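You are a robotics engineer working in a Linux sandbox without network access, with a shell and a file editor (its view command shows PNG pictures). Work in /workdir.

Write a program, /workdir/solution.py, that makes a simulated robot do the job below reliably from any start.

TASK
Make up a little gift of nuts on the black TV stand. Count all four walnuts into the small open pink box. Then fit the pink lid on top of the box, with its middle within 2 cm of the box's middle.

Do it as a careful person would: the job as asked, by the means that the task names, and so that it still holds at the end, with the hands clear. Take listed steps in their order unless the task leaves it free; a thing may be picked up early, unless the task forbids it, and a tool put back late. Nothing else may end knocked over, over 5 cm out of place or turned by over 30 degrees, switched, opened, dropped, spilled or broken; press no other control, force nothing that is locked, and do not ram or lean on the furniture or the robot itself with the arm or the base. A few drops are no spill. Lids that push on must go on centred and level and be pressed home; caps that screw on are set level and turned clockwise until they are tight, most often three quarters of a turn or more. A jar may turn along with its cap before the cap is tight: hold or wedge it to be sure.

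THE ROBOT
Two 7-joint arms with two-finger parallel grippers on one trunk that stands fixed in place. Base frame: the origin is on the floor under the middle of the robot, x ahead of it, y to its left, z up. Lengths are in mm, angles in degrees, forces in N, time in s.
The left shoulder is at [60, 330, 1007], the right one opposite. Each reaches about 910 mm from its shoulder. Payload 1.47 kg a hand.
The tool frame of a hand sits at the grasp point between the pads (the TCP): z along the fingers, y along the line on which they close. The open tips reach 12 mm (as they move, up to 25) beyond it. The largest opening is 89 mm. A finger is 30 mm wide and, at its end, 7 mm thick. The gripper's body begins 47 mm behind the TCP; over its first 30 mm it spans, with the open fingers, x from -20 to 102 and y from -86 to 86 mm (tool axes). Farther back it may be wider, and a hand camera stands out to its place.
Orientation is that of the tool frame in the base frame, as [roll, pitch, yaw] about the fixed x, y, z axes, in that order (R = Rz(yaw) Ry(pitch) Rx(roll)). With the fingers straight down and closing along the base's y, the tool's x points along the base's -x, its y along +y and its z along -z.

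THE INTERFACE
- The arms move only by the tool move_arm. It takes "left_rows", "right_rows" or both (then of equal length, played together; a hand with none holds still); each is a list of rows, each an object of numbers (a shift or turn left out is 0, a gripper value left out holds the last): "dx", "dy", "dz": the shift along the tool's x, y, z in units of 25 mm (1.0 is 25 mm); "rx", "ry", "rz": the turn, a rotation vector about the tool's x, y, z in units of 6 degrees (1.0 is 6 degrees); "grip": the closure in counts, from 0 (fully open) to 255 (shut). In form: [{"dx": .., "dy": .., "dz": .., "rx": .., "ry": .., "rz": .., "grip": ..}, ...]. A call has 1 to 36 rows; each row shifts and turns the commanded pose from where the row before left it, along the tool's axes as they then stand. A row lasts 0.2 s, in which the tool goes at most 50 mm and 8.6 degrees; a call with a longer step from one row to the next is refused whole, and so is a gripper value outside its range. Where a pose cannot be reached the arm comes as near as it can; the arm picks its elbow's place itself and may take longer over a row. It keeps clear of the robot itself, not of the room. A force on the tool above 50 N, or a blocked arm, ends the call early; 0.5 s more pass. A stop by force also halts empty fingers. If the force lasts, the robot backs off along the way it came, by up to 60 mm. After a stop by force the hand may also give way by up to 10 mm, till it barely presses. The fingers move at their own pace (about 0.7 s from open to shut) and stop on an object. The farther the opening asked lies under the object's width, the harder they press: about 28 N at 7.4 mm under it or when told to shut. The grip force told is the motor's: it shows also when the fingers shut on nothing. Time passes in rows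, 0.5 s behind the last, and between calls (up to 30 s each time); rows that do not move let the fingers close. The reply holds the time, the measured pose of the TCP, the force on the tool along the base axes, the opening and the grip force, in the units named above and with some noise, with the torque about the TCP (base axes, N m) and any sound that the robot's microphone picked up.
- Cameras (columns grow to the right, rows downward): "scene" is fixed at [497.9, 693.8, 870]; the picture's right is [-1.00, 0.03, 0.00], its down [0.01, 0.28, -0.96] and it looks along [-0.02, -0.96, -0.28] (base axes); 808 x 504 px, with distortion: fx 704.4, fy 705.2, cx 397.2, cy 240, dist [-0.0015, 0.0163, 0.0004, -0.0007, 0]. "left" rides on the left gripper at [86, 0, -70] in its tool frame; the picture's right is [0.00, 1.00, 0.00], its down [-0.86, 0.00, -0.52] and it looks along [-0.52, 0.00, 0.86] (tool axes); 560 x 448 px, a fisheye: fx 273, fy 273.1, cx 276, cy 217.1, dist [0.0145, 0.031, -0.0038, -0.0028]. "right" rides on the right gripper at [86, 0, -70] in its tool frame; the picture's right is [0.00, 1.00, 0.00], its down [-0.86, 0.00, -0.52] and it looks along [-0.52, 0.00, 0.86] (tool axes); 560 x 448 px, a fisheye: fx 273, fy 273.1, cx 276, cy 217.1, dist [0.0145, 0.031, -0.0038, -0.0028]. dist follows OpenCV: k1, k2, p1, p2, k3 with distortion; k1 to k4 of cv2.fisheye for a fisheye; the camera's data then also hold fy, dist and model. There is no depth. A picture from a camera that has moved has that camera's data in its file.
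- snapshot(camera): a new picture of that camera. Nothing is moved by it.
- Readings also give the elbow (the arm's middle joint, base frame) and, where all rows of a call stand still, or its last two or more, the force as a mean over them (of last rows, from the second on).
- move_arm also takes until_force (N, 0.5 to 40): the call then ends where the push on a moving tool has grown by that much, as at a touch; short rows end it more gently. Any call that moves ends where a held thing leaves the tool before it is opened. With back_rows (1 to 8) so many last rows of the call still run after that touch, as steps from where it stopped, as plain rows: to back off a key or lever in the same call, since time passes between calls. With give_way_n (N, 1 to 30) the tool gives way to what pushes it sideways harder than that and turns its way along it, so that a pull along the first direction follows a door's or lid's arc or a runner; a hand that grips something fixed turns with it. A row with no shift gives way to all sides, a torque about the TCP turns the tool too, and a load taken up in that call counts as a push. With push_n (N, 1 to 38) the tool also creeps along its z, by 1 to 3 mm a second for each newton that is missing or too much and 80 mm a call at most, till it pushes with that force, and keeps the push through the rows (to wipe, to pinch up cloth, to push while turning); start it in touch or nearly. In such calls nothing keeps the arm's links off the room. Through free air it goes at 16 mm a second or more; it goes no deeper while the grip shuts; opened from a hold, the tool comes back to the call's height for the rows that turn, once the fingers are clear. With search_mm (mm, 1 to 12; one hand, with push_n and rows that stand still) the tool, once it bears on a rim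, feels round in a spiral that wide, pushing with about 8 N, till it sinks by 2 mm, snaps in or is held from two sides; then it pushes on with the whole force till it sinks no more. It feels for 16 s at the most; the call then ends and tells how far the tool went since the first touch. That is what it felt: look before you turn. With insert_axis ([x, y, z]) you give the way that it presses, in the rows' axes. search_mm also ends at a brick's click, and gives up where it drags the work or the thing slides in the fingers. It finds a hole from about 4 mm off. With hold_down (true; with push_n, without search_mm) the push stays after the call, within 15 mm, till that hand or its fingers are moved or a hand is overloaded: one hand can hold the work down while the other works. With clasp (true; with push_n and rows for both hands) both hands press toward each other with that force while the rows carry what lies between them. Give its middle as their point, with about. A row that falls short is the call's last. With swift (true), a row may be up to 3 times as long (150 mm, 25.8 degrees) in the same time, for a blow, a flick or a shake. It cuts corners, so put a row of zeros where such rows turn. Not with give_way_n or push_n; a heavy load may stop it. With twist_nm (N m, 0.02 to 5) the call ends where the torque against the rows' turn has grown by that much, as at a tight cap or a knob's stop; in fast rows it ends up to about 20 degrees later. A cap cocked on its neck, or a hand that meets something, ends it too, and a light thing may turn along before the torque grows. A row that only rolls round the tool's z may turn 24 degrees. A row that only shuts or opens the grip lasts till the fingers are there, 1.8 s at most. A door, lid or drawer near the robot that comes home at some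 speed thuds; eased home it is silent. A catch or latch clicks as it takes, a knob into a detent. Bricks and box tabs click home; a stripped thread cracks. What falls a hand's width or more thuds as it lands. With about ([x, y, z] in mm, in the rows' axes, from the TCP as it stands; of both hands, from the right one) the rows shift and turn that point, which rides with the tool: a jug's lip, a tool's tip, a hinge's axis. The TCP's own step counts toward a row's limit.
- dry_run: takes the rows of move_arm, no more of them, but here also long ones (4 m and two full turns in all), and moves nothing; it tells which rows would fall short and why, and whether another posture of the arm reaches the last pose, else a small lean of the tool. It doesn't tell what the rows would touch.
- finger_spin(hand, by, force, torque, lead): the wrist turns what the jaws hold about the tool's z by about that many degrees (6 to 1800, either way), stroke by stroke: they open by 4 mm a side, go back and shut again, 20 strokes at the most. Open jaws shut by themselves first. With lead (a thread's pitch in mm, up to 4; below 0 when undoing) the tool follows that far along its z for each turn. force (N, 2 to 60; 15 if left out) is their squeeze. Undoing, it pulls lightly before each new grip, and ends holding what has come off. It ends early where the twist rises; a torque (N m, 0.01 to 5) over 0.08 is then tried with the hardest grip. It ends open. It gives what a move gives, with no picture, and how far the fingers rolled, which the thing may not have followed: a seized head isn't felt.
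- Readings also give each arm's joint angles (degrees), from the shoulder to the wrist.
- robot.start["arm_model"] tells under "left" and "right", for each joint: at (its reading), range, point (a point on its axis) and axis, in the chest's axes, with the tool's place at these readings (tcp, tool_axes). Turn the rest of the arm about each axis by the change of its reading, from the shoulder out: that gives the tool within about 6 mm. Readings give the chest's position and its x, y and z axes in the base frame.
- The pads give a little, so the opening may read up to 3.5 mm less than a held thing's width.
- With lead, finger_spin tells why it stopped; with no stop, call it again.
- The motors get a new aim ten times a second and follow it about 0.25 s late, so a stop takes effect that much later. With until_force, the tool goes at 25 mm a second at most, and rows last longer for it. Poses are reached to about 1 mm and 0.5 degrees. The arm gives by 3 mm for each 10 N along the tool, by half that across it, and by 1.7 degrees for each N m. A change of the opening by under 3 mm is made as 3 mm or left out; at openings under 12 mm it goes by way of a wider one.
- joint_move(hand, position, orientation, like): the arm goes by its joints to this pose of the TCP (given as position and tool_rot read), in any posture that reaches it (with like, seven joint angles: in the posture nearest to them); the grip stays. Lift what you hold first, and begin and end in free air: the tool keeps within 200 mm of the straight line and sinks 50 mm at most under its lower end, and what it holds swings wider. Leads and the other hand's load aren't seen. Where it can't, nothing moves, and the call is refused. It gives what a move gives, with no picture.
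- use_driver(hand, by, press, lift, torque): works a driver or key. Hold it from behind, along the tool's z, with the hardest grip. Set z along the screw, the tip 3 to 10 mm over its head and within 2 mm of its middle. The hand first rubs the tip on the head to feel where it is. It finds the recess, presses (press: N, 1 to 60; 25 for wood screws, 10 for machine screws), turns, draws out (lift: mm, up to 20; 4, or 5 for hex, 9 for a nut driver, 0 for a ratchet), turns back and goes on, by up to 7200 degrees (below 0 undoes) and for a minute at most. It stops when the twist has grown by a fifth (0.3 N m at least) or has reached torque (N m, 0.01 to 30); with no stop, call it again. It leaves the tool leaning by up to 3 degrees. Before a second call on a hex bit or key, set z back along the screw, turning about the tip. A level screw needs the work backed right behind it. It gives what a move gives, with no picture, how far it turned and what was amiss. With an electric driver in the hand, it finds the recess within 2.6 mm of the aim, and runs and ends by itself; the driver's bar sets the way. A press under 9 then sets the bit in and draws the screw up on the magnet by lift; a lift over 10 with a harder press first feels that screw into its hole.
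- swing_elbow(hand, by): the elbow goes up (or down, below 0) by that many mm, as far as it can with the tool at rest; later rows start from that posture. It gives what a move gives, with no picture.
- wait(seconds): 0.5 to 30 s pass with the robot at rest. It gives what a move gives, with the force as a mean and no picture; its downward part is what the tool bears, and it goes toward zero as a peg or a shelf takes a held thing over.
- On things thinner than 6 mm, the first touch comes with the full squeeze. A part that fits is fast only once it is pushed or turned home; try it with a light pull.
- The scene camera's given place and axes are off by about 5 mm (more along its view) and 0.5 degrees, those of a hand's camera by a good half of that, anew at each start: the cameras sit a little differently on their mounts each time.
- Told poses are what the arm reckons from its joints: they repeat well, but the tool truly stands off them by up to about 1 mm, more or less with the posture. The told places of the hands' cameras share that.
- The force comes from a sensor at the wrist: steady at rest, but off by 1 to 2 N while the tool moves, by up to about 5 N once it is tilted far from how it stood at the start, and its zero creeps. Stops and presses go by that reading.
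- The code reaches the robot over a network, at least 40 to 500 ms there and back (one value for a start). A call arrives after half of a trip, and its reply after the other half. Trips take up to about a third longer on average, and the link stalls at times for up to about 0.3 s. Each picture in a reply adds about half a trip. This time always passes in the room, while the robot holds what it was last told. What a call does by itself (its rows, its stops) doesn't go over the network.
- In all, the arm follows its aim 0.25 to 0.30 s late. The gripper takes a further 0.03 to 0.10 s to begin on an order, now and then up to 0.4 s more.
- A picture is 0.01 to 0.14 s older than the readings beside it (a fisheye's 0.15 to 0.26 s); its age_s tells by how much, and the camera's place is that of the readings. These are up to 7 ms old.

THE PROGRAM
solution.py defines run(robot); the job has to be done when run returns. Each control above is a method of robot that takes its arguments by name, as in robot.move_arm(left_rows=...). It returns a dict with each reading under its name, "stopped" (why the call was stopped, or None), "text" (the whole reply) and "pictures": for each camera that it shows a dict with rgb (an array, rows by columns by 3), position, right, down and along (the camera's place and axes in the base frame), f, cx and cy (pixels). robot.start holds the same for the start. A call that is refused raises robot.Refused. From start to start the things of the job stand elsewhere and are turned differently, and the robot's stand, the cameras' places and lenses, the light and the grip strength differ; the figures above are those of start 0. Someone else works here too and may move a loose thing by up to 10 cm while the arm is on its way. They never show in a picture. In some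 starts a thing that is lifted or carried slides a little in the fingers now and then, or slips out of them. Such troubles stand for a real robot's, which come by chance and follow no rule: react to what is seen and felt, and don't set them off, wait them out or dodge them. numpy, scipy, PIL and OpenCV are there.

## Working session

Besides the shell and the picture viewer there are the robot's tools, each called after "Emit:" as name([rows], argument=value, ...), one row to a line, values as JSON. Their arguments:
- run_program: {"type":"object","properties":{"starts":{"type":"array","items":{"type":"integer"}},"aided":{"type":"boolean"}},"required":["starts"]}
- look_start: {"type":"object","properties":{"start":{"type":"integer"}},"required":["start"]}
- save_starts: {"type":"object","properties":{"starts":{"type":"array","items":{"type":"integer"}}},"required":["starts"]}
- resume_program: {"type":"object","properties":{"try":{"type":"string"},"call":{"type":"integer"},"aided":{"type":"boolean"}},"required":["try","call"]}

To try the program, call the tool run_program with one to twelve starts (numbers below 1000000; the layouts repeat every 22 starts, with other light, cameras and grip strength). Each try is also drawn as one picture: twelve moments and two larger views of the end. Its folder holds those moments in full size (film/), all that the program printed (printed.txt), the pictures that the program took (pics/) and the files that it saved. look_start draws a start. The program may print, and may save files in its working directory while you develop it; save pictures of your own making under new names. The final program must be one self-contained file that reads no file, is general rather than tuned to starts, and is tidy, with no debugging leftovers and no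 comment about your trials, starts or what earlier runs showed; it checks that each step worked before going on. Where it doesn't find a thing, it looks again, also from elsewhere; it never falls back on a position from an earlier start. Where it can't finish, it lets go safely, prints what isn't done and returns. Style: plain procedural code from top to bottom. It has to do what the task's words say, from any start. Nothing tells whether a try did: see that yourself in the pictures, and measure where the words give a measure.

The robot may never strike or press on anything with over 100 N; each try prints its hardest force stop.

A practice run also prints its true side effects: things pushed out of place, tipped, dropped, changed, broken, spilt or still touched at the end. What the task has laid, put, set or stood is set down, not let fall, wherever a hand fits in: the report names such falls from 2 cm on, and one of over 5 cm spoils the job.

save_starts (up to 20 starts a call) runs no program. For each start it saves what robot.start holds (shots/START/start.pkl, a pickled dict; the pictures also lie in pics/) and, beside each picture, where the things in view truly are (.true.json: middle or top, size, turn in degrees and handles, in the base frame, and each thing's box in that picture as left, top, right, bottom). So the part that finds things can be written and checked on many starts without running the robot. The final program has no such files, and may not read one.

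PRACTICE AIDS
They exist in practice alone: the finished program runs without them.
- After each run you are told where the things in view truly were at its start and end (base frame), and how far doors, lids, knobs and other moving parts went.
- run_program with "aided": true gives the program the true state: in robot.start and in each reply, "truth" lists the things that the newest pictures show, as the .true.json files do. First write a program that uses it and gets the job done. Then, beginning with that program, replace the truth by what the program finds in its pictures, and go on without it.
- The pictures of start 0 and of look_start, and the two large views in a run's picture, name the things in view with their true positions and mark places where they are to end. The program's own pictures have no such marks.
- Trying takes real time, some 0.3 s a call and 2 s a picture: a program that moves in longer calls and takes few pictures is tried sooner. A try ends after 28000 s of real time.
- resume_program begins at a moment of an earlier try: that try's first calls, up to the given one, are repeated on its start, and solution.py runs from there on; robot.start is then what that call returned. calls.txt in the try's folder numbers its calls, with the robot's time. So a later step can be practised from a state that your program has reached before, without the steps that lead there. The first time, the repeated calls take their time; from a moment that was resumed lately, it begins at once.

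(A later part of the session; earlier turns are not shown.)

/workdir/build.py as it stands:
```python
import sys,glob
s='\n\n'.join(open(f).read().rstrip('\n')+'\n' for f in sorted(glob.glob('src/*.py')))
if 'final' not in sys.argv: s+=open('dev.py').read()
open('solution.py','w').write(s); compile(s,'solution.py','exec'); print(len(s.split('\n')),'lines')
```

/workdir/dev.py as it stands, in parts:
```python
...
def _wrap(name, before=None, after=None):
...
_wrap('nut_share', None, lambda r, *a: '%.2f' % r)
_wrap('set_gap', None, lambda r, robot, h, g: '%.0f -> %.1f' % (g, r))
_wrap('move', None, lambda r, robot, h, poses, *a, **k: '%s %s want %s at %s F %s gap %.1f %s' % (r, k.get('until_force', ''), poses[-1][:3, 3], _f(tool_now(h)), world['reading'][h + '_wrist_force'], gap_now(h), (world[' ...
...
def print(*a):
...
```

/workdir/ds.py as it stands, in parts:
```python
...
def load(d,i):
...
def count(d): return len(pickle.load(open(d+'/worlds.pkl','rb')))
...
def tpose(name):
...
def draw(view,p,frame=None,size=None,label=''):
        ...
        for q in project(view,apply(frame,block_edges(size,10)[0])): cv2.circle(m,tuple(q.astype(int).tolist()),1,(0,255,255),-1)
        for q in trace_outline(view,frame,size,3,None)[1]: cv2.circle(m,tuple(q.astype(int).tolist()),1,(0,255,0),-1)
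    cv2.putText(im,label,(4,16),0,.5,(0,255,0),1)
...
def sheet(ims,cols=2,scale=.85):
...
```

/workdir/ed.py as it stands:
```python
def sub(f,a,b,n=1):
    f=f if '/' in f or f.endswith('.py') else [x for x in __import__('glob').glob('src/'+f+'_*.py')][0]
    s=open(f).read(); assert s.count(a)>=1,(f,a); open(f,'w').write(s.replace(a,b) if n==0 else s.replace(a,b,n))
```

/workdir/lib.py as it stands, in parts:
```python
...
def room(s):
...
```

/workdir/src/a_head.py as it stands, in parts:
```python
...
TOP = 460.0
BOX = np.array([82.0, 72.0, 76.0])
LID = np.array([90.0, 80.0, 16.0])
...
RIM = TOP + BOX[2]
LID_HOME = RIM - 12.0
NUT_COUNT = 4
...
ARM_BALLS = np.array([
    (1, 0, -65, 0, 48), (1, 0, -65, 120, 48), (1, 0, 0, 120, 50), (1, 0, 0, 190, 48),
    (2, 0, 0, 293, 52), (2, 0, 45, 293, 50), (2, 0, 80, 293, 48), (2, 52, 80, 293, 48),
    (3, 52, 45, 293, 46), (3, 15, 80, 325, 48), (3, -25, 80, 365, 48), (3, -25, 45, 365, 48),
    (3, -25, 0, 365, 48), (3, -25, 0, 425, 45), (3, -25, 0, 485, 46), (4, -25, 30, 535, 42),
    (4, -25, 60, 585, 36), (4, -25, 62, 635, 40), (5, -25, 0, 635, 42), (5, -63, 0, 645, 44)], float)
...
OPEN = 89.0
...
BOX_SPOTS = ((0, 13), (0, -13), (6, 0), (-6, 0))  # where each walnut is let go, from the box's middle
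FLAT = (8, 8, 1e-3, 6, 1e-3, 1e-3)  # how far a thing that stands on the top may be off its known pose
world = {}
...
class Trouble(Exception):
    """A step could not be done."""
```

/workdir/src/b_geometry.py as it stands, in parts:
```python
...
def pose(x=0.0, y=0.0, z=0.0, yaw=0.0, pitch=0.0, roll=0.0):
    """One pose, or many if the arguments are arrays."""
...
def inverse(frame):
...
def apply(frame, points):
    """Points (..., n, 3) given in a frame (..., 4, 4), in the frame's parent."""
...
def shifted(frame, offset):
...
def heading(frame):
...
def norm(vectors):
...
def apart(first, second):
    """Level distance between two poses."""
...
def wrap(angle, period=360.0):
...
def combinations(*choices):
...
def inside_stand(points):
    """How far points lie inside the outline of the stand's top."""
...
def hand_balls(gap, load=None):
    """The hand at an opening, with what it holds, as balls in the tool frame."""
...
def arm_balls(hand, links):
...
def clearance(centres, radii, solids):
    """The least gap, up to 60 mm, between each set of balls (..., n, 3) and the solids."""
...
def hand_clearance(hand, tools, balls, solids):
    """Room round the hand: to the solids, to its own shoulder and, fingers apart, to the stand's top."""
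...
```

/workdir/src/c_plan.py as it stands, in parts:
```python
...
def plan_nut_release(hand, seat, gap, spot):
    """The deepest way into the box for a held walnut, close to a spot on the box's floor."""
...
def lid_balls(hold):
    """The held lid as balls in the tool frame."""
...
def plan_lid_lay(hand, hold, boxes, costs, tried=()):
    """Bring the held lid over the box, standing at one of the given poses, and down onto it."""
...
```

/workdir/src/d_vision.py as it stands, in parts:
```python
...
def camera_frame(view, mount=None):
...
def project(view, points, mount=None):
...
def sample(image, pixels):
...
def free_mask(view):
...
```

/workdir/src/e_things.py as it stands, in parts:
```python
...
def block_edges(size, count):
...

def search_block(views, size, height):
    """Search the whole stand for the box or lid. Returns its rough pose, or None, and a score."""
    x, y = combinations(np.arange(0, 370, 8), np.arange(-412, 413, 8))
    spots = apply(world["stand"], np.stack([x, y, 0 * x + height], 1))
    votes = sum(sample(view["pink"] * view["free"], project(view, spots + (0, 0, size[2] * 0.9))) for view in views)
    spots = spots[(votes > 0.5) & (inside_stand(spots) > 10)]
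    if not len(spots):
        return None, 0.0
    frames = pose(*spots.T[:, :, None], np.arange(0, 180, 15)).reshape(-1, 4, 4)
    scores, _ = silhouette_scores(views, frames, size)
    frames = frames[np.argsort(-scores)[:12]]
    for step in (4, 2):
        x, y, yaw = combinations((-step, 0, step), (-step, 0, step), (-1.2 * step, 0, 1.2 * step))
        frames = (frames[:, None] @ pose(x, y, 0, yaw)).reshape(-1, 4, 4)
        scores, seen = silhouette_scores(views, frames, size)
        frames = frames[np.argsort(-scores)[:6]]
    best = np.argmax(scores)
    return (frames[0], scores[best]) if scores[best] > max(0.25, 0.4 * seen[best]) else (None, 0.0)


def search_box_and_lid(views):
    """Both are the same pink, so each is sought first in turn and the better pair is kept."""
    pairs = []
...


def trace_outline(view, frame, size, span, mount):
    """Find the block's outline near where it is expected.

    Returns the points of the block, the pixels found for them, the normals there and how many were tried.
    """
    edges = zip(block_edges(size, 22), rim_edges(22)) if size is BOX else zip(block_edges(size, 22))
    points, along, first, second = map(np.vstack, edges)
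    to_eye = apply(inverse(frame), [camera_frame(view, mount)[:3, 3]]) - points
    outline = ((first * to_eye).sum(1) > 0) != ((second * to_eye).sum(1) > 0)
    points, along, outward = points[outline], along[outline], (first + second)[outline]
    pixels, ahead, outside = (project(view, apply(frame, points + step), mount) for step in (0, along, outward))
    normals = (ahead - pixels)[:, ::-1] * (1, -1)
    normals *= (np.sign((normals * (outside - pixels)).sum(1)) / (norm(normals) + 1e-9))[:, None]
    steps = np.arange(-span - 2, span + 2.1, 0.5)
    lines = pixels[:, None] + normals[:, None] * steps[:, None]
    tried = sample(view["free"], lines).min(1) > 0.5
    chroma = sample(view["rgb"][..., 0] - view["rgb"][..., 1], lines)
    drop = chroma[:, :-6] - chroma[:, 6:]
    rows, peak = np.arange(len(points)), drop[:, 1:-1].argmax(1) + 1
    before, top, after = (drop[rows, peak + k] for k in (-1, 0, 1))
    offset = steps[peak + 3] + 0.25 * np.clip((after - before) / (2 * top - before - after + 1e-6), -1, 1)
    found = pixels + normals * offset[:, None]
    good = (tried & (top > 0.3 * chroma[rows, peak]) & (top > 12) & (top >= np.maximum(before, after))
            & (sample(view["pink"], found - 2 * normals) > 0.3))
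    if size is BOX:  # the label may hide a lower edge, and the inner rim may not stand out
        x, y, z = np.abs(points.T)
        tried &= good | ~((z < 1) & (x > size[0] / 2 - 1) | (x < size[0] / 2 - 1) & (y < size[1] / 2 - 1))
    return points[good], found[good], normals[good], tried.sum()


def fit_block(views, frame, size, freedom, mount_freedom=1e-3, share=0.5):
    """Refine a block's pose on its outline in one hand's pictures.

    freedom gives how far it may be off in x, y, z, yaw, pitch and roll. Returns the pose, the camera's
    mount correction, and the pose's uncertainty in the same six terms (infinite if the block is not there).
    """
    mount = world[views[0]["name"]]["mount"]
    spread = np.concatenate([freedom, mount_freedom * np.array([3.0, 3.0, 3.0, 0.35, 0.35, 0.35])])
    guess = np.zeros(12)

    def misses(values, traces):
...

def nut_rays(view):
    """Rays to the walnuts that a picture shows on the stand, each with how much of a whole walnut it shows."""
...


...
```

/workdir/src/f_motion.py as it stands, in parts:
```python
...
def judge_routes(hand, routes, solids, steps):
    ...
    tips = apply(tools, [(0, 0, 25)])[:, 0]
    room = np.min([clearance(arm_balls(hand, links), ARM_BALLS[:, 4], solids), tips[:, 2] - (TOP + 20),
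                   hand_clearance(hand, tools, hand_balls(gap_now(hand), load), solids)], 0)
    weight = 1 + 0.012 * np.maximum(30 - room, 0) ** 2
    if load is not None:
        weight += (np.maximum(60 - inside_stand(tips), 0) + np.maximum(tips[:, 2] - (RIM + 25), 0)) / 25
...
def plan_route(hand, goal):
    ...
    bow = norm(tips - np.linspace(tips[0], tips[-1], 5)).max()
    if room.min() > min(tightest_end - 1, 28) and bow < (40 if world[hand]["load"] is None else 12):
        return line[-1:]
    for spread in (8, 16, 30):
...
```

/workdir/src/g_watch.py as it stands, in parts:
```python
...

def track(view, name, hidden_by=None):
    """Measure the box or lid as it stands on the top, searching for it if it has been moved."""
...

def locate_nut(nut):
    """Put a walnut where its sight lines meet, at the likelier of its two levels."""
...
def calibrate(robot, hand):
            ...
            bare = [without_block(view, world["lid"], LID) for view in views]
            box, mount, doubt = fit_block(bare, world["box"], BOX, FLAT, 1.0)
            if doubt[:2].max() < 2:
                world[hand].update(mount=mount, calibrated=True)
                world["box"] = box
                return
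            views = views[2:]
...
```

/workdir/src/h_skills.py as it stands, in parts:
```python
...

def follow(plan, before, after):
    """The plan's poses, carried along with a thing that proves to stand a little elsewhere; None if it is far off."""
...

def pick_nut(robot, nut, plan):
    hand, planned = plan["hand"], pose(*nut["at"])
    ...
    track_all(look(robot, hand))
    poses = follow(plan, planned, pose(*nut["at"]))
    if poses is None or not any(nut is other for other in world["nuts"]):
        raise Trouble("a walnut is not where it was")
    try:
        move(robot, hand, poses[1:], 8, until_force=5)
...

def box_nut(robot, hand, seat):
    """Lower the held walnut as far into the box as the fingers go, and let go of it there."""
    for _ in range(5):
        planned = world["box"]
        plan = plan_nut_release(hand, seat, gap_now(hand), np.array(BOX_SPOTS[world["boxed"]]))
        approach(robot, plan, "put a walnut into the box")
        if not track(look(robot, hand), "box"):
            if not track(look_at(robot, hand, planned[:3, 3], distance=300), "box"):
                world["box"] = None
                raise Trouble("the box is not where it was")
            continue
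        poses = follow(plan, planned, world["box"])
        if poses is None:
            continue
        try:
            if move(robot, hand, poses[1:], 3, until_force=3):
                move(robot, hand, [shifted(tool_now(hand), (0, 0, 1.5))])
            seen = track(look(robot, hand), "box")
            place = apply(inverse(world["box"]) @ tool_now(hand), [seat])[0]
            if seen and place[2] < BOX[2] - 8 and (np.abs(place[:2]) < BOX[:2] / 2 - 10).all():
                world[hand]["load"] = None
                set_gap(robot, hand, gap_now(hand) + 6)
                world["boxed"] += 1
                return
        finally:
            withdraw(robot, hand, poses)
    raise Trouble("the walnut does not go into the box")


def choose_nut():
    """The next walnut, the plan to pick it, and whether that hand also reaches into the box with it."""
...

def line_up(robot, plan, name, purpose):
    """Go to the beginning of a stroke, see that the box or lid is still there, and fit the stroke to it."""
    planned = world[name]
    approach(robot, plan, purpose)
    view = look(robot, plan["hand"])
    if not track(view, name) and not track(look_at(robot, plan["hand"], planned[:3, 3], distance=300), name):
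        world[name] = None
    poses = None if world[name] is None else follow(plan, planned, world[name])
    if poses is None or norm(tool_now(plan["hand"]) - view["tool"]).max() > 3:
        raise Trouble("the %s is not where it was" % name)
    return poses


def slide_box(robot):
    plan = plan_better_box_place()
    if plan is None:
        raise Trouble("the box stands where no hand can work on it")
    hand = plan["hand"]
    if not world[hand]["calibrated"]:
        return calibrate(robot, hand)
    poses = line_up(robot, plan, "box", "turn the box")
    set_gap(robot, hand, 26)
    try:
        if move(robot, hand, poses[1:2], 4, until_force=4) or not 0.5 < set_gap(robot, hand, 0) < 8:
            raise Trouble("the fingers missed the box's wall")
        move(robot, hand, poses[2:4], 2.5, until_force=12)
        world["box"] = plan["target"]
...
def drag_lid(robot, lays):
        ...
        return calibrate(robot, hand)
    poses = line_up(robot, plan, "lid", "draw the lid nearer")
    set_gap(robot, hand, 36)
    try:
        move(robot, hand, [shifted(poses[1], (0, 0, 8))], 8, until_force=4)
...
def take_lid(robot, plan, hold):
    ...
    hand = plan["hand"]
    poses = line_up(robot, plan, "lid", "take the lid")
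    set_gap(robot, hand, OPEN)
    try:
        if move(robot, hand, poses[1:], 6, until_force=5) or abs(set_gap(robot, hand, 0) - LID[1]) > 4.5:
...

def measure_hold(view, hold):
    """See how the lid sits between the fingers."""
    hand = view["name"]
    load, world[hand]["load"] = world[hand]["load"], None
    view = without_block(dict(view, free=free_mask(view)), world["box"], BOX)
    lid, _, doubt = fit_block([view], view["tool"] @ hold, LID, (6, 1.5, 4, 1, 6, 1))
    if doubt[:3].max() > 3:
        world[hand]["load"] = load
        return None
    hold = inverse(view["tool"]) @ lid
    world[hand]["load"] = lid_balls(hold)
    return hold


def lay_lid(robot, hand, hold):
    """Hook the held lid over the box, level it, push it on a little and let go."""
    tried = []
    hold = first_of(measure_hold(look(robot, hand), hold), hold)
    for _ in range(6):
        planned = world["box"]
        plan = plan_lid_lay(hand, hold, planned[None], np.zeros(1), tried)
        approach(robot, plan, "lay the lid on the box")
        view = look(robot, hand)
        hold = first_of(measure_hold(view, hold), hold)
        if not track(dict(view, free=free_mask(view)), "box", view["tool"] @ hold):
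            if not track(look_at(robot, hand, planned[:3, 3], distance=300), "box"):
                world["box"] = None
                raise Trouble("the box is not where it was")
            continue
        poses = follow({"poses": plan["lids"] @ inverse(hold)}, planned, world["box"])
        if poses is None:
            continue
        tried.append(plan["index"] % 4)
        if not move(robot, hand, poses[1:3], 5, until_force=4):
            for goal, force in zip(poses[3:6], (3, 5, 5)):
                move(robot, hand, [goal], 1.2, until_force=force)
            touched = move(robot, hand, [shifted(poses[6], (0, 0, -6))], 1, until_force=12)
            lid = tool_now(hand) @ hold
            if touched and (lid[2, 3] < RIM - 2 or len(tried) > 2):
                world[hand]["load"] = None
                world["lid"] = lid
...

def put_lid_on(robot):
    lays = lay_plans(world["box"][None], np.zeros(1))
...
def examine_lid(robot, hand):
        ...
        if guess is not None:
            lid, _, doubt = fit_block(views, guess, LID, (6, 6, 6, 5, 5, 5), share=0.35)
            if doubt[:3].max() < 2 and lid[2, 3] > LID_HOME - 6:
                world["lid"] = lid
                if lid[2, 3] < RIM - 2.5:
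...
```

```bash
cd /workdir && python - <<'E'
from ed import sub
import re
s=open('src/e_things.py').read()
a=s.index('def search_block('); b=s.index('def search_box_and_lid(')
s=s[:a]+'''def search_block(views, size, height):
    """Search the whole stand for the box or lid. Returns its rough pose, or None, and a score."""
    x, y = combinations(np.arange(0, 370, 8), np.arange(-412, 413, 8))
    spots = apply(world["stand"], np.stack([x, y, 0 * x + height], 1))
    ring = apply(pose(yaw=np.arange(0, 360, 30)), [(34, 0, size[2] - 3)])[:, 0]
    votes = sum(sample(view["pink"] * view["free"], project(view, spots[:, None] + ring)).mean(1) for view in views)
    spots = spots[(votes > max(0.2, 0.6 * votes.max())) & (inside_stand(spots) > 10)]
    if not len(spots):
        return None, 0.0
    frames = pose(*spots.T[:, :, None], np.arange(0, 180, 15)).reshape(-1, 4, 4)
    scores, _ = silhouette_scores(views, frames, size)
    frames = frames[np.argsort(-scores)[:12]]
    for step in (4, 2):
        x, y, yaw = combinations((-step, 0, step), (-step, 0, step), (-1.2 * step, 0, 1.2 * step))
        frames = (frames[:, None] @ pose(x, y, 0, yaw)).reshape(-1, 4, 4)
        scores, seen = silhouette_scores(views, frames, size)
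        frames = frames[np.argsort(-scores)[:6]]
    best = np.argmax(scores)
    return (frames[0], scores[best]) if scores[best] > max(0.25, 0.4 * seen[best]) else (None, 0.0)


'''+s[b:]
a=s.index('def trace_outline('); b=s.index('def nut_rays(')
s=s[:a]+'''def trace_outline(view, frame, size, span, mount):
    """Find the block's outline near where it is expected.

    Returns points of the block, the pixels found for them, the normals there, whether each was found,
    and the number of the edge that each belongs to (-1 where it need not show).
    """
    edges = zip(block_edges(size, 22), rim_edges(22)) if size is BOX else zip(block_edges(size, 22))
    points, along, first, second = map(np.vstack, edges)
    to_eye = apply(inverse(frame), [camera_frame(view, mount)[:3, 3]]) - points
    outline = ((first * to_eye).sum(1) > 0) != ((second * to_eye).sum(1) > 0)
    points, along, outward = points[outline], along[outline], (first + second)[outline]
    pixels, ahead, outside = (project(view, apply(frame, points + step), mount) for step in (0, along, outward))
    normals = (ahead - pixels)[:, ::-1] * (1, -1)
    normals *= (np.sign((normals * (outside - pixels)).sum(1)) / (norm(normals) + 1e-9))[:, None]
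    steps = np.arange(-span - 2, span + 2.1, 0.5)
    lines = pixels[:, None] + normals[:, None] * steps[:, None]
    shown = sample(view["free"], lines).min(1) > 0.5
    chroma = sample(view["rgb"][..., 0] - view["rgb"][..., 1], lines)
    drop = chroma[:, :-6] - chroma[:, 6:]
    rows, peak = np.arange(len(points)), drop[:, 1:-1].argmax(1) + 1
    before, top, after = (drop[rows, peak + k] for k in (-1, 0, 1))
    offset = steps[peak + 3] + 0.25 * np.clip((after - before) / (2 * top - before - after + 1e-6), -1, 1)
    found = pixels + normals * offset[:, None]
    good = (shown & (top > 0.3 * chroma[rows, peak]) & (top > 10) & (top >= np.maximum(before, after))
            & (sample(view["pink"], found - 2 * normals) > 0.3))
    if size is BOX:  # the label may hide a lower edge, and the inner rim may not stand out
        inner = np.abs(points[:, :2]) < size[:2] / 2 - 1
        shown &= ~inner[:, 0] & (points[:, 2] > 1) | inner[:, 0] & ~inner[:, 1]
    return points, found, normals, good, np.where(shown, (outward + 1) @ (1, 3, 9), -1)


def fit_block(views, frame, size, freedom, mount_freedom=1e-3):
    """Refine a block's pose on its outline in one hand's pictures.

    freedom gives how far it may be off in x, y, z, yaw, pitch and roll. Returns the pose, the camera's mount
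    correction, the doubt that remains about the block's place, and the shares of the whole outline and of its
    worst edge that agree with the pictures.
    """
    mount = world[views[0]["name"]]["mount"]
    spread = np.concatenate([freedom, mount_freedom * np.array([3.0, 3.0, 3.0, 0.35, 0.35, 0.35])])
    guess = np.zeros(12)

    def misses(values, traces):
        change = values * spread
        moved = frame @ pose(*change[:6])
        return [((project(view, apply(moved, points), mount + change[6:]) - found) * normals).sum(1) * good
                for view, (points, found, normals, good, _) in zip(views, traces)]

    def costs(values, traces, scale):
        return np.concatenate([scale * np.arcsinh(np.concatenate(misses(values, traces)) / scale), values])

    for span in (14, 8, 4, 3):
        change = guess * spread
        traces = [trace_outline(view, frame @ pose(*change[:6]), size, span, mount + change[6:]) for view in views]
        result = least_squares(costs, guess, args=(traces, span / 6), max_nfev=15)
        guess = result.x
    agreeing = [(good & (np.abs(miss) < 1.5))[edges == edge]
                for miss, (_, _, _, good, edges) in zip(misses(guess, traces), traces) for edge in set(edges) - {-1}]
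    doubt = np.sqrt(np.diag(np.linalg.inv(result.jac.T @ result.jac)))[:3] * spread[:3]
    return {"pose": frame @ pose(*(guess * spread)[:6]), "mount": mount + (guess * spread)[6:], "doubt": doubt.max(),
            "share": sum(map(np.sum, agreeing)) / max(sum(map(len, agreeing)), 25),
            "worst": min((edge.mean() for edge in agreeing if len(edge) > 6), default=0)}


'''+s[b:]
open('src/e_things.py','w').write(s)
s=open('src/g_watch.py').read()
a=s.index('def track(');b=s.index('def locate_nut(')
s=s[:a]+'''def measure(view, name, guesses):
    """The pose of the box or lid on the top that the picture bears out best, starting from some guesses; or None."""
    size, calibrated = BOX if name == "box" else LID, world[view["name"]]["calibrated"]
    fits = [fit_block([view], guess, size, FLAT, 1e-3 if calibrated else 1.0) for guess in guesses]
    fits = [fit for fit in fits if fit["share"] > 0.7 and fit["worst"] > 0.25 and fit["doubt"] < (1 if calibrated else 6)]
    return max(fits, key=lambda fit: fit["share"])["pose"] if fits else None


def track(view, name, hidden_by=None):
    """Find the box or lid in a picture, where it was or else anywhere on the top. Returns whether it is seen."""
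    size, other, other_size = (BOX, "lid", LID) if name == "box" else (LID, "box", BOX)
    view = without_block(view, world[other] if hidden_by is None else hidden_by, other_size)
    before = world[name]
    frame = None if before is None else measure(view, name, [before])
    if frame is None or before is not None and apart(frame, before) > 8:
        rough, score = search_block([view], size, TOP)
        frame = measure(view, name, rough @ pose(yaw=np.array([0, 90]))) if score > 0.45 else None
    if frame is None:
        return False
    moved = before is None or apart(frame, before) > 20
    if moved or norm(frame[:3, 3] - view["frame"][:3, 3]) < 340 and silhouette_scores([view], frame[None], size)[1] > 0.5:
        world[name] = frame
    if moved and name == "box":
        world["box_home"] = frame
    return True


'''+s[b:]
open('src/g_watch.py','w').write(s)
sub('ds.py',"for q in trace_outline(view,frame,size,3,None)[1]:","tr=trace_outline(view,frame,size,3,None)\n        for q in tr[1][tr[3]]:")
E
cat > t16.py <<'E'
from ds import *
R=np.random.default_rng(1)
def err(f,t): return apart(f,t),abs(wrap(heading(f)-heading(t),180))
def job(d):
  out=[];seenp=[]
  for i in range(count(d)):
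    v,p=load(d,i); h=v['name']
    if not world[h]['calibrated'] or any(np.abs(v['tool']-q).max()<2 for q in seenp): continue
    seenp.append(v['tool'])
    for name,size in(('box',BOX),('lid',LID)):
        t=tpose(name)
        if t is None or t[2,3]>465 or world[name] is None or (world['lid'] is None or world['lid'][2,3]>470): continue
        b,l=world['box'],world['lid']
        vv=without_block(v,l if name=='box' else b,LID if name=='box' else BOX); vis=silhouette_scores([vv],t[None],size)
        if vis[1][0]<.2: continue
        fit=fit_block([vv],t,size,FLAT)
        world[name]=t@pose(1,1); ok=track(v,name); e=err(world[name],t); rng_=norm(v['frame'][:3,3]-t[:3,3])
        a=R.uniform(0,7); r=R.uniform(8,70); world[name]=q=t@pose(r*np.cos(a),r*np.sin(a),0,R.choice([0,0,20]))
        ok2=track(v,name); e2=err(world[name],t) if world[name] is not q else (0,0); world['box'],world['lid']=b,l
        out.append((d[5:],i,name,vis[0][0]/vis[1][0],vis[1][0],rng_,fit['share'],fit['worst'],fit['doubt'],ok,*e,ok2,*e2))
  return out
from multiprocessing import Pool
res=sum(Pool(2).map(job,sum([glob.glob('runs/%s*'%a) for a in sys.argv[1:]],[])),[])
k=0
for r in res:
    if (not r[9] and r[4]>.5 and r[5]<340) or (r[9] and (r[10]>4 or r[11]>2.5)) or (r[12] and (r[13]>6 or r[14]>3)) or (not r[12] and r[4]>.75 and r[5]>250):
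        k+=1
        if k<30: print('%s %d %s sc %.2f seen %.2f rng %.0f sh %.2f w %.2f d %.1f | %d %.1f %.1f | %d %.1f %.1f'%r)
print(k,'of',len(res),'ok',np.mean([r[9] for r in res]),np.mean([r[12] for r in res]),'median err',np.median([r[10] for r in res if r[9]]))
E
time python t16.py 010 009
```

```text
010_start3 7 lid sc 0.86 seen 0.44 rng 287 sh 0.87 w 0.95 d 0.3 | 1 1.4 0.0 | 1 9.1 0.3
010_start3 8 box sc 0.46 seen 0.75 rng 164 sh 0.31 w 0.00 d 0.1 | 0 1.4 0.0 | 0 0.0 0.0
010_start0 7 box sc 0.53 seen 0.79 rng 215 sh 0.44 w 0.00 d 0.1 | 0 1.4 0.0 | 0 0.0 0.0
010_start11 15 box sc 0.94 seen 0.94 rng 318 sh 0.91 w 0.65 d 0.3 | 1 4.2 1.0 | 1 4.2 1.0
010_start11 16 box sc 0.70 seen 0.60 rng 266 sh 0.35 w 0.00 d 0.6 | 0 1.4 0.0 | 0 0.0 0.0
010_start11 22 box sc 0.62 seen 0.75 rng 217 sh 0.54 w 0.00 d 0.1 | 0 1.4 0.0 | 0 0.0 0.0
009_start11 16 box sc 0.70 seen 0.60 rng 268 sh 0.38 w 0.00 d 0.6 | 0 1.4 0.0 | 0 0.0 0.0
7 of 115 ok 0.7739130434782608 0.6086956521739131 median err 1.4142135623730845
real	0m24.349s
user	0m46.544s
sys	0m0.578s
```

```bash
cd /workdir && cat > t15.py <<'E'
from ds import *
ims=[]
for a in sys.argv[1:]:
    d,i,name=a.split(':'); i=int(i); size=BOX if name=='box' else LID
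    v,p=load(glob.glob('runs/'+d+'*')[0],i); t=tpose(name); v=without_block(v,world['lid' if name=='box' else 'box'],LID if name=='box' else BOX)
    fit=fit_block([v],t,size,FLAT); f=fit['pose']
    im=draw(v,p,f,size,a); c=project(v,apply(f,[(0,0,size[2]*.6)]))[0].astype(int); x0=np.clip(c[0]-140,0,280); y0=np.clip(c[1]-112,0,224)
    im=np.hstack([im[y0:y0+224,x0:x0+280],im[y0:y0+224,560+x0:840+x0]]); ims.append(cv2.resize(im,None,fx=2,fy=2,interpolation=cv2.INTER_NEAREST))
    print(a,apart(f,t).round(1),fit['share'],fit['worst'])
sheet(ims)
E
python t15.py 010_start3:8:box 010_start0:7:box 010_start11:16:box 010_start11:22:box
```

```text
010_start3:8:box 0.3 0.3125 0.0
010_start0:7:box 1.3 0.44329896907216493 0.0
010_start11:16:box 7.5 0.35 0.0
010_start11:22:box 0.7 0.5434782608695652 0.0
```

View /workdir/m1.png

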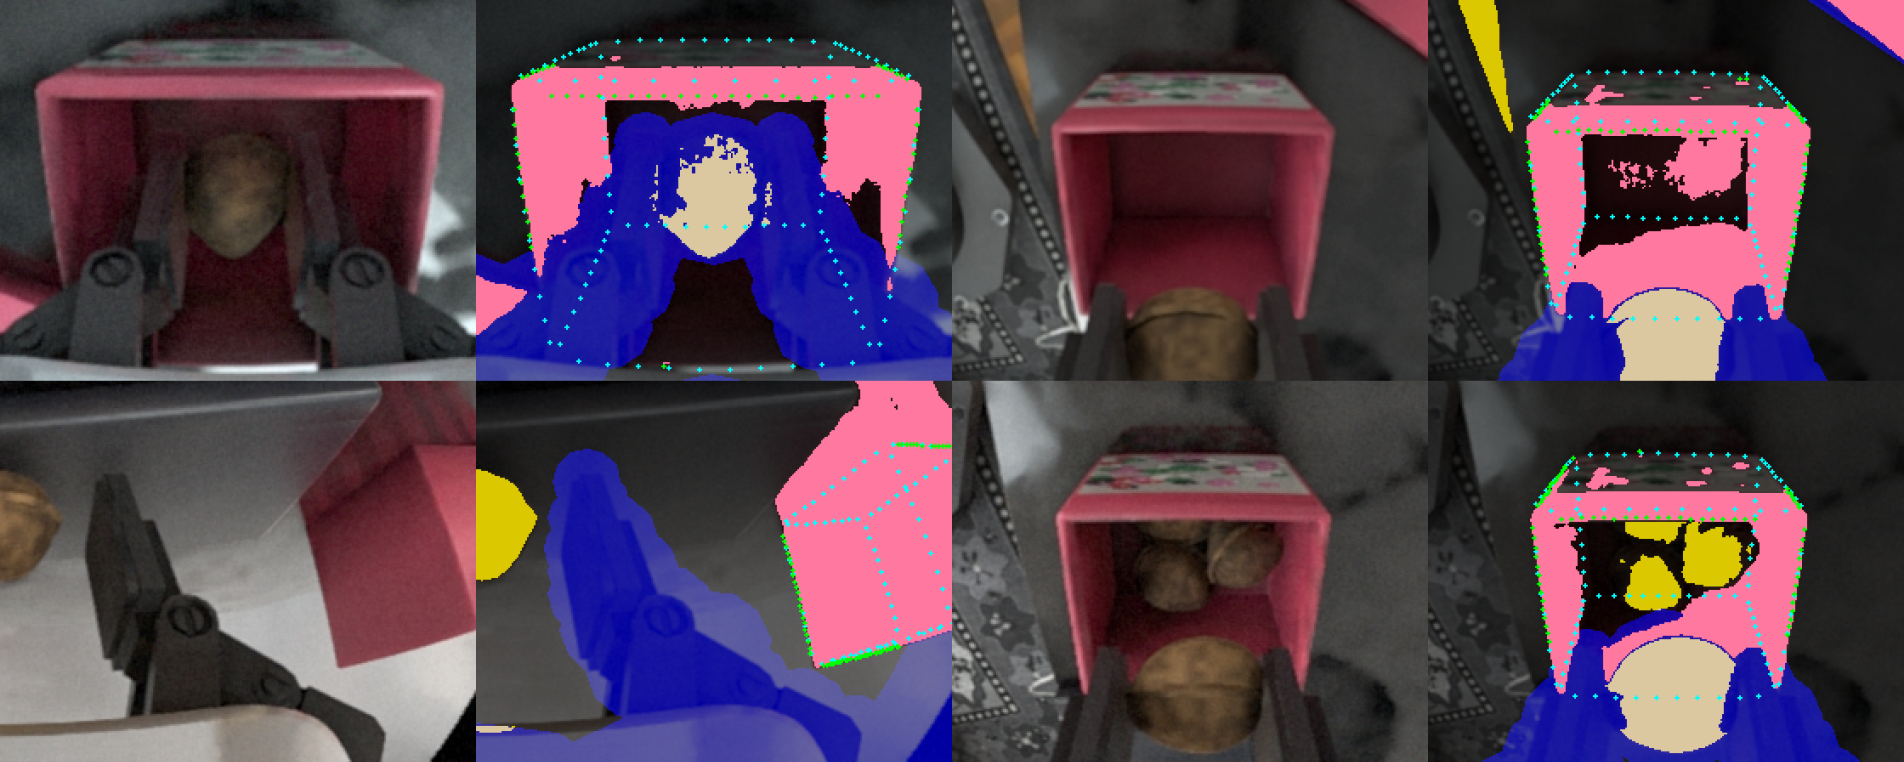

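```bash
cd /workdir && python - <<'E'
from ed import sub
sub('e','''    points, along, outward = points[outline], along[outline], (first + second)[outline]
''','''    points, along, outward, to_eye = points[outline], along[outline], (first + second)[outline], to_eye[outline]
''')
sub('e','''    if size is BOX:  # the label may hide a lower edge, and the inner rim may not stand out
        inner = np.abs(points[:, :2]) < size[:2] / 2 - 1
        shown &= ~inner[:, 0] & (points[:, 2] > 1) | inner[:, 0] & ~inner[:, 1]
    return points, found, normals, good, np.where(shown, (outward + 1) @ (1, 3, 9), -1)
''','''    inner = (outward * points)[:, :2].sum(1) < 0
    if size is BOX:  # label and reflection may hide the lower edges; the inner rim stands out only from above
        shown &= (points[:, 2] > size[2] - 1) & (~inner | (to_eye[:, 2] > 0.7 * norm(to_eye[:, :2])))
    return points, found, normals, good, np.where(shown, (outward + 1) @ (1, 3, 9) + 27 * inner, -1)
''')
E
python t16.py 010 009; cat > t17.py <<'E'
from ds import *
from collections import defaultdict
D=defaultdict(list)
for d in sum([glob.glob('runs/%s*'%a) for a in sys.argv[1:]],[]):
  for i in range(min(count(d),30)):
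    v,p=load(d,i)
    if not world[v['name']]['calibrated']: continue
    for name,size in(('box',BOX),('lid',LID)):
      t=tpose(name)
      if t is None or t[2,3]>465 or norm(v['frame'][:3,3]-t[:3,3])>330: continue
      vv=without_block(v,world['lid' if name=='box' else 'box'],LID if name=='box' else BOX); fit=fit_block([vv],t,size,FLAT)
      if fit['share']<.7: continue
      f=fit['pose']; pts,found,nr,good,ed=trace_outline(vv,f,size,3,None); P=apply(f,pts); m=((found-project(vv,P))*nr).sum(1)*norm(P-v['frame'][:3,3])/273
      for q,mm,g in zip(pts,m,good):
        if g: D[d[5:],name,'bottom' if q[2]<1 else 'vert' if q[2]<size[2]-1 else 'inner' if (abs(q[:2])<size[:2]/2-1).all() else 'top'].append(mm)
for k in sorted(D): print(k,len(D[k]),'%.2f %.2f'%(np.median(D[k]),np.std(D[k])))
E
python t17.py 010
```

```text
010_start3 5 box sc 0.94 seen 0.70 rng 336 sh 0.24 w 0.67 d 0.4 | 0 1.4 0.0 | 0 0.0 0.0
010_start3 7 lid sc 0.86 seen 0.44 rng 287 sh 0.87 w 0.95 d 0.3 | 1 1.4 0.0 | 1 9.1 0.3
010_start3 8 box sc 0.46 seen 0.75 rng 164 sh 0.85 w 0.11 d 0.1 | 0 1.4 0.0 | 0 0.0 0.0
010_start3 17 box sc 0.96 seen 0.69 rng 141 sh 0.64 w 0.60 d 0.1 | 0 1.4 0.0 | 0 0.0 0.0
010_start3 22 box sc 0.97 seen 0.63 rng 147 sh 0.44 w 0.70 d 0.1 | 0 1.4 0.0 | 0 0.0 0.0
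010_start3 33 box sc 1.00 seen 0.52 rng 255 sh 0.56 w 0.22 d 0.2 | 0 1.4 0.0 | 0 0.0 0.0
010_start11 5 box sc 0.93 seen 0.61 rng 310 sh 0.66 w 0.00 d 0.3 | 0 1.4 0.0 | 0 0.0 0.0
010_start11 13 box sc 1.00 seen 0.53 rng 158 sh 0.08 w 0.00 d 0.1 | 0 1.4 0.0 | 0 0.0 0.0
010_start11 15 box sc 0.94 seen 0.94 rng 318 sh 1.00 w 1.00 d 0.3 | 1 4.2 1.0 | 1 4.2 1.0
010_start11 16 box sc 0.70 seen 0.60 rng 266 sh 0.00 w 0.00 d 0.6 | 0 1.4 0.0 | 0 0.0 0.0
009_start11 5 box sc 0.99 seen 0.60 rng 309 sh 0.64 w 0.10 d 0.3 | 0 1.4 0.0 | 0 0.0 0.0
009_start11 13 box sc 1.00 seen 0.54 rng 159 sh 0.12 w 0.00 d 0.1 | 0 1.4 0.0 | 0 0.0 0.0
009_start11 16 box sc 0.70 seen 0.60 rng 268 sh 0.08 w 0.12 d 0.6 | 0 1.4 0.0 | 0 0.0 0.0
13 of 115 ok 0.6608695652173913 0.5565217391304348 median err 1.4142135623730816
('010_start0', 'box', 'bottom') 47 -0.21 0.92
('010_start0', 'box', 'inner') 207 -0.12 0.14
('010_start0', 'box', 'top') 852 0.07 0.16
('010_start0', 'box', 'vert') 161 -0.50 0.25
('010_start0', 'lid', 'bottom') 358 -0.15 0.58
('010_start0', 'lid', 'top') 250 -0.11 0.13
('010_start0', 'lid', 'vert') 40 0.13 0.16
('010_start11', 'box', 'bottom') 286 0.26 0.67
('010_start11', 'box', 'inner') 254 -0.08 0.19
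('010_start11', 'box', 'top') 530 0.02 0.25
('010_start11', 'box', 'vert') 480 -0.22 0.25
('010_start11', 'lid', 'bottom') 200 -0.19 1.01
('010_start11', 'lid', 'top') 466 0.20 0.48
('010_start11', 'lid', 'vert') 62 -0.20 0.25
('010_start2', 'box', 'bottom') 52 -0.10 0.30
('010_start2', 'box', 'inner') 63 -0.16 0.24
('010_start2', 'box', 'top') 822 0.05 0.18
('010_start2', 'box', 'vert') 84 -0.34 0.26
('010_start2', 'lid', 'bottom') 190 -0.05 0.37
('010_start2', 'lid', 'top') 143 0.08 0.28
('010_start2', 'lid', 'vert') 35 0.64 0.82
('010_start3', 'box', 'bottom') 276 -0.07 0.32
('010_start3', 'box', 'inner') 246 -0.14 0.16
('010_start3', 'box', 'top') 471 0.03 0.21
('010_start3', 'box', 'vert') 548 -0.19 0.29
('010_start3', 'lid', 'bottom') 142 -0.05 0.25
('010_start3', 'lid', 'top') 415 -0.00 0.30
('010_start3', 'lid', 'vert') 48 -0.31 0.83
```

```bash
cd /workdir && python - <<'E'
from ed import sub
sub('g','''    if moved or norm(frame[:3, 3] - view["frame"][:3, 3]) < 340 and silhouette_scores([view], frame[None], size)[1] > 0.5:
        world[name] = frame
''','''    way = apply(inverse(view["frame"]) @ frame, [(0, 0, size[2])])[0]
    if moved or norm(way) < 340 and norm(way[:2]) < 0.7 * way[2]:
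        world[name] = frame
''')
sub('g','''def locate_nut(''','''def line_up(robot, plan, name, purpose):
    """Go to the beginning of a stroke and see that the box or lid is still there.

    Returns the small shift and turn that fit the stroke to it, or None if it has been moved.
    """
    hand, planned = plan["hand"], world[name]
    approach(robot, plan, purpose)
    view = look(robot, hand)
    if not track(view, name):
        if not track(look_at(robot, hand, planned[:3, 3], distance=300), name):
            world[name] = None
            raise Trouble("the %s is not where it was" % name)
        if correction(planned, world[name]) is not None:
            approach(robot, plan, purpose)
    return correction(planned, world[name])


def correction(before, after):
    """The motion from a thing's planned pose to its measured one; None if they lie far apart."""
    turn = wrap(heading(after) - heading(before), 180)
    if norm(after[:3, 3] - before[:3, 3]) > 6 or abs(turn) > 4:
        return None
    return shifted(before @ pose(yaw=turn), after[:3, 3] - before[:3, 3]) @ inverse(before)


def locate_nut(''')
sub('g','''def track(view, name, hidden_by=None):''','''def track(view, name):''')
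sub('g','''    view = without_block(view, world[other] if hidden_by is None else hidden_by, other_size)
''','''    view = without_block(view, world[other], other_size)
''')
sub('g','''            box, mount, doubt = fit_block(bare, world["box"], BOX, FLAT, 1.0)
            if doubt[:2].max() < 2:
                world[hand].update(mount=mount, calibrated=True)
                world["box"] = box
''','''            fit = fit_block(bare, world["box"], BOX, FLAT, 1.0)
            if fit["share"] > 0.8 and fit["doubt"] < 2:
                world[hand].update(mount=fit["mount"], calibrated=True)
                world["box"] = fit["pose"]
''')
sub('f','''    room = np.min([clearance(arm_balls(hand, links), ARM_BALLS[:, 4], solids), tips[:, 2] - (TOP + 20),
                   hand_clearance(hand, tools, hand_balls(gap_now(hand), load), solids)], 0)
    weight = 1 + 0.012 * np.maximum(30 - room, 0) ** 2
''','''    room = np.minimum(clearance(arm_balls(hand, links), ARM_BALLS[:, 4], solids),
                      hand_clearance(hand, tools, hand_balls(gap_now(hand), load), solids))
    weight = 1 + 0.012 * np.maximum(30 - room, 0) ** 2 + 0.006 * np.maximum(RIM + 20 - tips[:, 2], 0) ** 2
''')
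sub('f','''    if room.min() > min(tightest_end - 1, 28) and bow < (40 if world[hand]["load"] is None else 12):
''','''    if room.min() > min(tightest_end - 1, 28) and bow < 12 or (room.min() > 28 and bow < 60 and tips[:, 2].min() > RIM + 20
                                                                and world[hand]["load"] is None):
''')
s=open('src/h_skills.py').read()
a=s.index('def follow(');b=s.index('def pick_nut(')
s=s[:a]+s[b:]
a=s.index('def line_up(');b=s.index('def slide_box(')
s=s[:a]+s[b:]
a=s.index('def box_nut(');b=s.index('def choose_nut(')
s=s[:a]+'''def box_nut(robot, hand, seat):
    """Lower the held walnut as far into the box as the fingers go, and let go of it there."""
    for attempt in range(5):
        spot = np.array(BOX_SPOTS[(world["boxed"] + attempt) % NUT_COUNT])
        plan = plan_nut_release(hand, seat, gap_now(hand), spot)
        fit = line_up(robot, plan, "box", "put a walnut into the box")
        if fit is None:
            continue
        poses = fit @ plan["poses"]
        try:
            if move(robot, hand, poses[1:], 3, until_force=3):
                move(robot, hand, [shifted(tool_now(hand), (0, 0, 1.5))])
            view = look(robot, hand)
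            score, seen = silhouette_scores([without_block(view, world["lid"], LID)], world["box"][None], BOX)
            there = track(view, "box") or score > 0.3 * seen
            place = apply(inverse(world["box"]) @ view["tool"], [seat])[0]
            if there and place[2] < BOX[2] - 8 and (np.abs(place[:2]) < BOX[:2] / 2 - 10).all():
                world[hand]["load"] = None
                set_gap(robot, hand, gap_now(hand) + 6)
                world["boxed"] += 1
                return
        finally:
            withdraw(robot, hand, poses)
    raise Trouble("the walnut does not go into the box")


'''+s[b:]
a=s.index('def measure_hold(');b=s.index('def put_lid_on(')
s=s[:a]+'''def measure_hold(view, hold):
    """See how the lid sits between the fingers. Returns its pose in the tool frame."""
    hand = view["name"]
    world[hand]["load"] = None
    view = without_block(dict(view, free=free_mask(view)), world["box"], BOX)
    fit = fit_block([view], view["tool"] @ hold, LID, (6, 1.5, 4, 1, 6, 1))
    if fit["share"] > 0.6 and fit["doubt"] < 2:
        hold = inverse(view["tool"]) @ fit["pose"]
    world[hand]["load"] = lid_balls(hold)
    return hold


def lay_lid(robot, hand, hold):
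    """Hook the held lid over the box, level it, push it on a little and let go."""
    tried = []
    for _ in range(6):
        hold = measure_hold(look(robot, hand), hold)
        plan = plan_lid_lay(hand, hold, world["box"][None], np.zeros(1), tried)
        fit = line_up(robot, plan, "box", "lay the lid on the box")
        if fit is None:
            continue
        hold = measure_hold(look(robot, hand), hold)
        poses = fit @ plan["lids"] @ inverse(hold)
        tried.append(plan["index"] % 4)
        if not move(robot, hand, poses[1:3], 5, until_force=4):
            for goal, force in zip(poses[3:6], (3, 5, 5)):
                move(robot, hand, [goal], 1.2, until_force=force)
            touched = move(robot, hand, [shifted(poses[6], (0, 0, -6))], 1, until_force=12)
            lid = tool_now(hand) @ hold
            if touched and (lid[2, 3] < RIM - 2 or len(tried) > 2):
                world[hand]["load"] = None
                world["lid"] = lid
                world["box"] = pose(*lid[:2, 3], TOP, heading(lid))
                set_gap(robot, hand, OPEN)
                move(robot, hand, [shifted(tool_now(hand), (0, 0, 28))], 8)
                return
        move(robot, hand, [shifted(tool_now(hand), (0, 0, 22)), poses[1], poses[0]], 6)
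    raise Trouble("the lid does not go onto the box")


'''+s[b:]
open('src/h_skills.py','w').write(s)
sub('h','''    poses = follow(plan, planned, pose(*nut["at"]))
    if poses is None or not any(nut is other for other in world["nuts"]):
        raise Trouble("a walnut is not where it was")
''','''    fit = correction(planned, pose(*nut["at"]))
    if fit is None or not any(nut is other for other in world["nuts"]):
        raise Trouble("a walnut is not where it was")
    poses = fit @ plan["poses"]
''')
sub('h','''def slide_box(''','''def begin_stroke(robot, plan, name, purpose, gap):
    """Line a stroke up with the box or lid and set the fingers for it. Returns its poses."""
    fit = line_up(robot, plan, name, purpose)
    if fit is None:
        raise Trouble("the %s is not where it was" % name)
    set_gap(robot, plan["hand"], gap)
    return fit @ plan["poses"]


def slide_box(''')
sub('h','''    poses = line_up(robot, plan, "box", "turn the box")
    set_gap(robot, hand, 26)
''','''    poses = begin_stroke(robot, plan, "box", "turn the box", 26)
''')
sub('h','''    poses = line_up(robot, plan, "lid", "draw the lid nearer")
    set_gap(robot, hand, 36)
''','''    poses = begin_stroke(robot, plan, "lid", "draw the lid nearer", 36)
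''')
sub('h','''    poses = line_up(robot, plan, "lid", "take the lid")
    set_gap(robot, hand, OPEN)
''','''    poses = begin_stroke(robot, plan, "lid", "take the lid", OPEN)
''')
sub('h','''            lid, _, doubt = fit_block(views, guess, LID, (6, 6, 6, 5, 5, 5), share=0.35)
            if doubt[:3].max() < 2 and lid[2, 3] > LID_HOME - 6:
''','''            fit = fit_block(views, guess, LID, (6, 6, 6, 5, 5, 5))
            lid = fit["pose"]
            if fit["share"] > 0.45 and fit["doubt"] < 2 and lid[2, 3] > LID_HOME - 6:
''')
sub('g','''    hand, planned = plan["hand"], world[name]
    approach(robot, plan, purpose)
    view = look(robot, hand)
    if not track(view, name):
''','''    approach(robot, plan, purpose)
    hand, planned = plan["hand"], world[name]
    if not track(look(robot, hand), name):
''')
sub('dev.py',"_wrap('set_gap'","_wrap('fit_block', None, lambda r, v, f, size, free, *a: ('%d views share %.2f worst %.2f doubt %.2f' % (len(v), r['share'], r['worst'], r['doubt'])) if len(v) > 1 or free is not FLAT else None)\n_wrap('set_gap'")
E
python build.py; awk '$1>330' runs/010_start3/log.txt | grep -v "plan_route\|look #" | cut -c1-210 | head -50
```

```text
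1748 lines
 336.0     = measure_hold (-12.3 0.5 24.2 | y0.2 p-44.6 r-179.8) lid (632.8 155.3 555.3 | y88.1 p-0.3 r-0.2)  TRUE [632.0, 155.0, 563.0] y88.0 t0 
 336.0     = track box True (633.2 209.9 460.0 | y87.7 p0.0 r0.0) TRUE [633.0, 209.0, 498.0] y88.0 t0 
 340.5     = move False 4 want [626.1 195.8 574.6] at (626.7 195.3 574.8 | y92.0 p-48.7 r173.9) F [0.1, 0.4, 0.2] gap 80.0  
 343.5     = move False 3 want [626.1 195.8 563.1] at (626.4 196.8 563.6 | y92.7 p-48.5 r173.2) F [0.2, 0.2, 0.1] gap 80.0  
 346.3     = move False 5 want [634.4 203.5 563.1] at (634.9 203.8 563.0 | y92.5 p-48.1 r173.4) F [-0.2, 0.2, 0.1] gap 80.0  
 348.4     = move False 5 want [636.4 205.5 558.4] at (636.3 205.0 558.7 | y88.0 p-44.7 r179.5) F [-0.2, -0.5, 1.0] gap 80.0  
 351.9     = move True 12 want [636.4 205.5 543.9] at (636.6 205.5 553.9 | y88.2 p-44.5 r179.5) F [-0.2, 0.5, -0.1] gap 80.0 stopped in row 12 (left hand): the force on the tool changed by as much as was asked;
 353.3     = set_gap 89 -> 88.8 
 355.0     = move False  want [636.7 205.3 582. ] at (636.3 205.5 582.4 | y88.2 p-44.5 r179.5) F [-0.1, 0.1, 0.1] gap 88.8  
 355.0 > close_box 
 355.0     > examine_lid left
 355.0       > approach have a look left cost 7 end (619.4 182.2 604.4 | y60.0 p-30.0 r180.0)
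 363.0       > approach have a look left cost 34 end (601.8 167.5 602.7 | y-20.0 p-15.0 r180.0)
 373.1   = examine_lid True (637.8 213.1 528.6 | y87.7 p0.9 r-0.6)  TRUE [637.0, 213.0, 536.0] y88.0 t0 box TRUE [636.0, 213.0, 498.0] y88.0 t0 
 373.1   > press_lid 
 373.1     > approach press the lid home left cost 15 end (640.1 213.0 569.6 | y-2.3 p-28.0 r180.0)
 382.1     = set_gap 16 -> 16.8 
 384.2     = move False 4 want [640.1 213.  581.6] at (640.3 213.2 582.0 | y-2.2 p-27.9 r179.7) F [-0.4, 0.1, 0.7] gap 16.8  
 391.0     = move True 36 want [640.1 213.  551.6] at (644.0 212.1 569.0 | y-2.2 p-28.6 r-179.9) F [-1.9, 0.3, 3.4] gap 16.4 stopped in row 29 (left hand): the force on the tool changed by as much as was asked;
 392.9     = move False  want [640.1 213.  605.6] at (640.2 213.1 604.8 | y-2.3 p-28.3 r-179.9) F [-0.4, 0.2, 0.3] gap 16.8  
 392.9   = press_lid ('left', np.True_) 
 392.9     > examine_lid left
 392.9       > approach have a look left cost 4 end (601.4 213.1 605.0 | y0.0 p-30.0 r180.0)
 395.7       > approach have a look left cost 36 end (573.3 167.6 609.7 | y80.0 p-15.0 r180.0)
 405.1   = examine_lid True (642.9 212.7 524.6 | y88.0 p-0.9 r-0.5)  TRUE [643.0, 212.0, 532.0] y88.0 t0 box TRUE [642.0, 212.0, 498.0] y88.0 t0 
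 414.8 = set_gap 89 -> 88.4 
 414.8 PRINT Done: the walnuts are in the box and the lid is pressed home.
```

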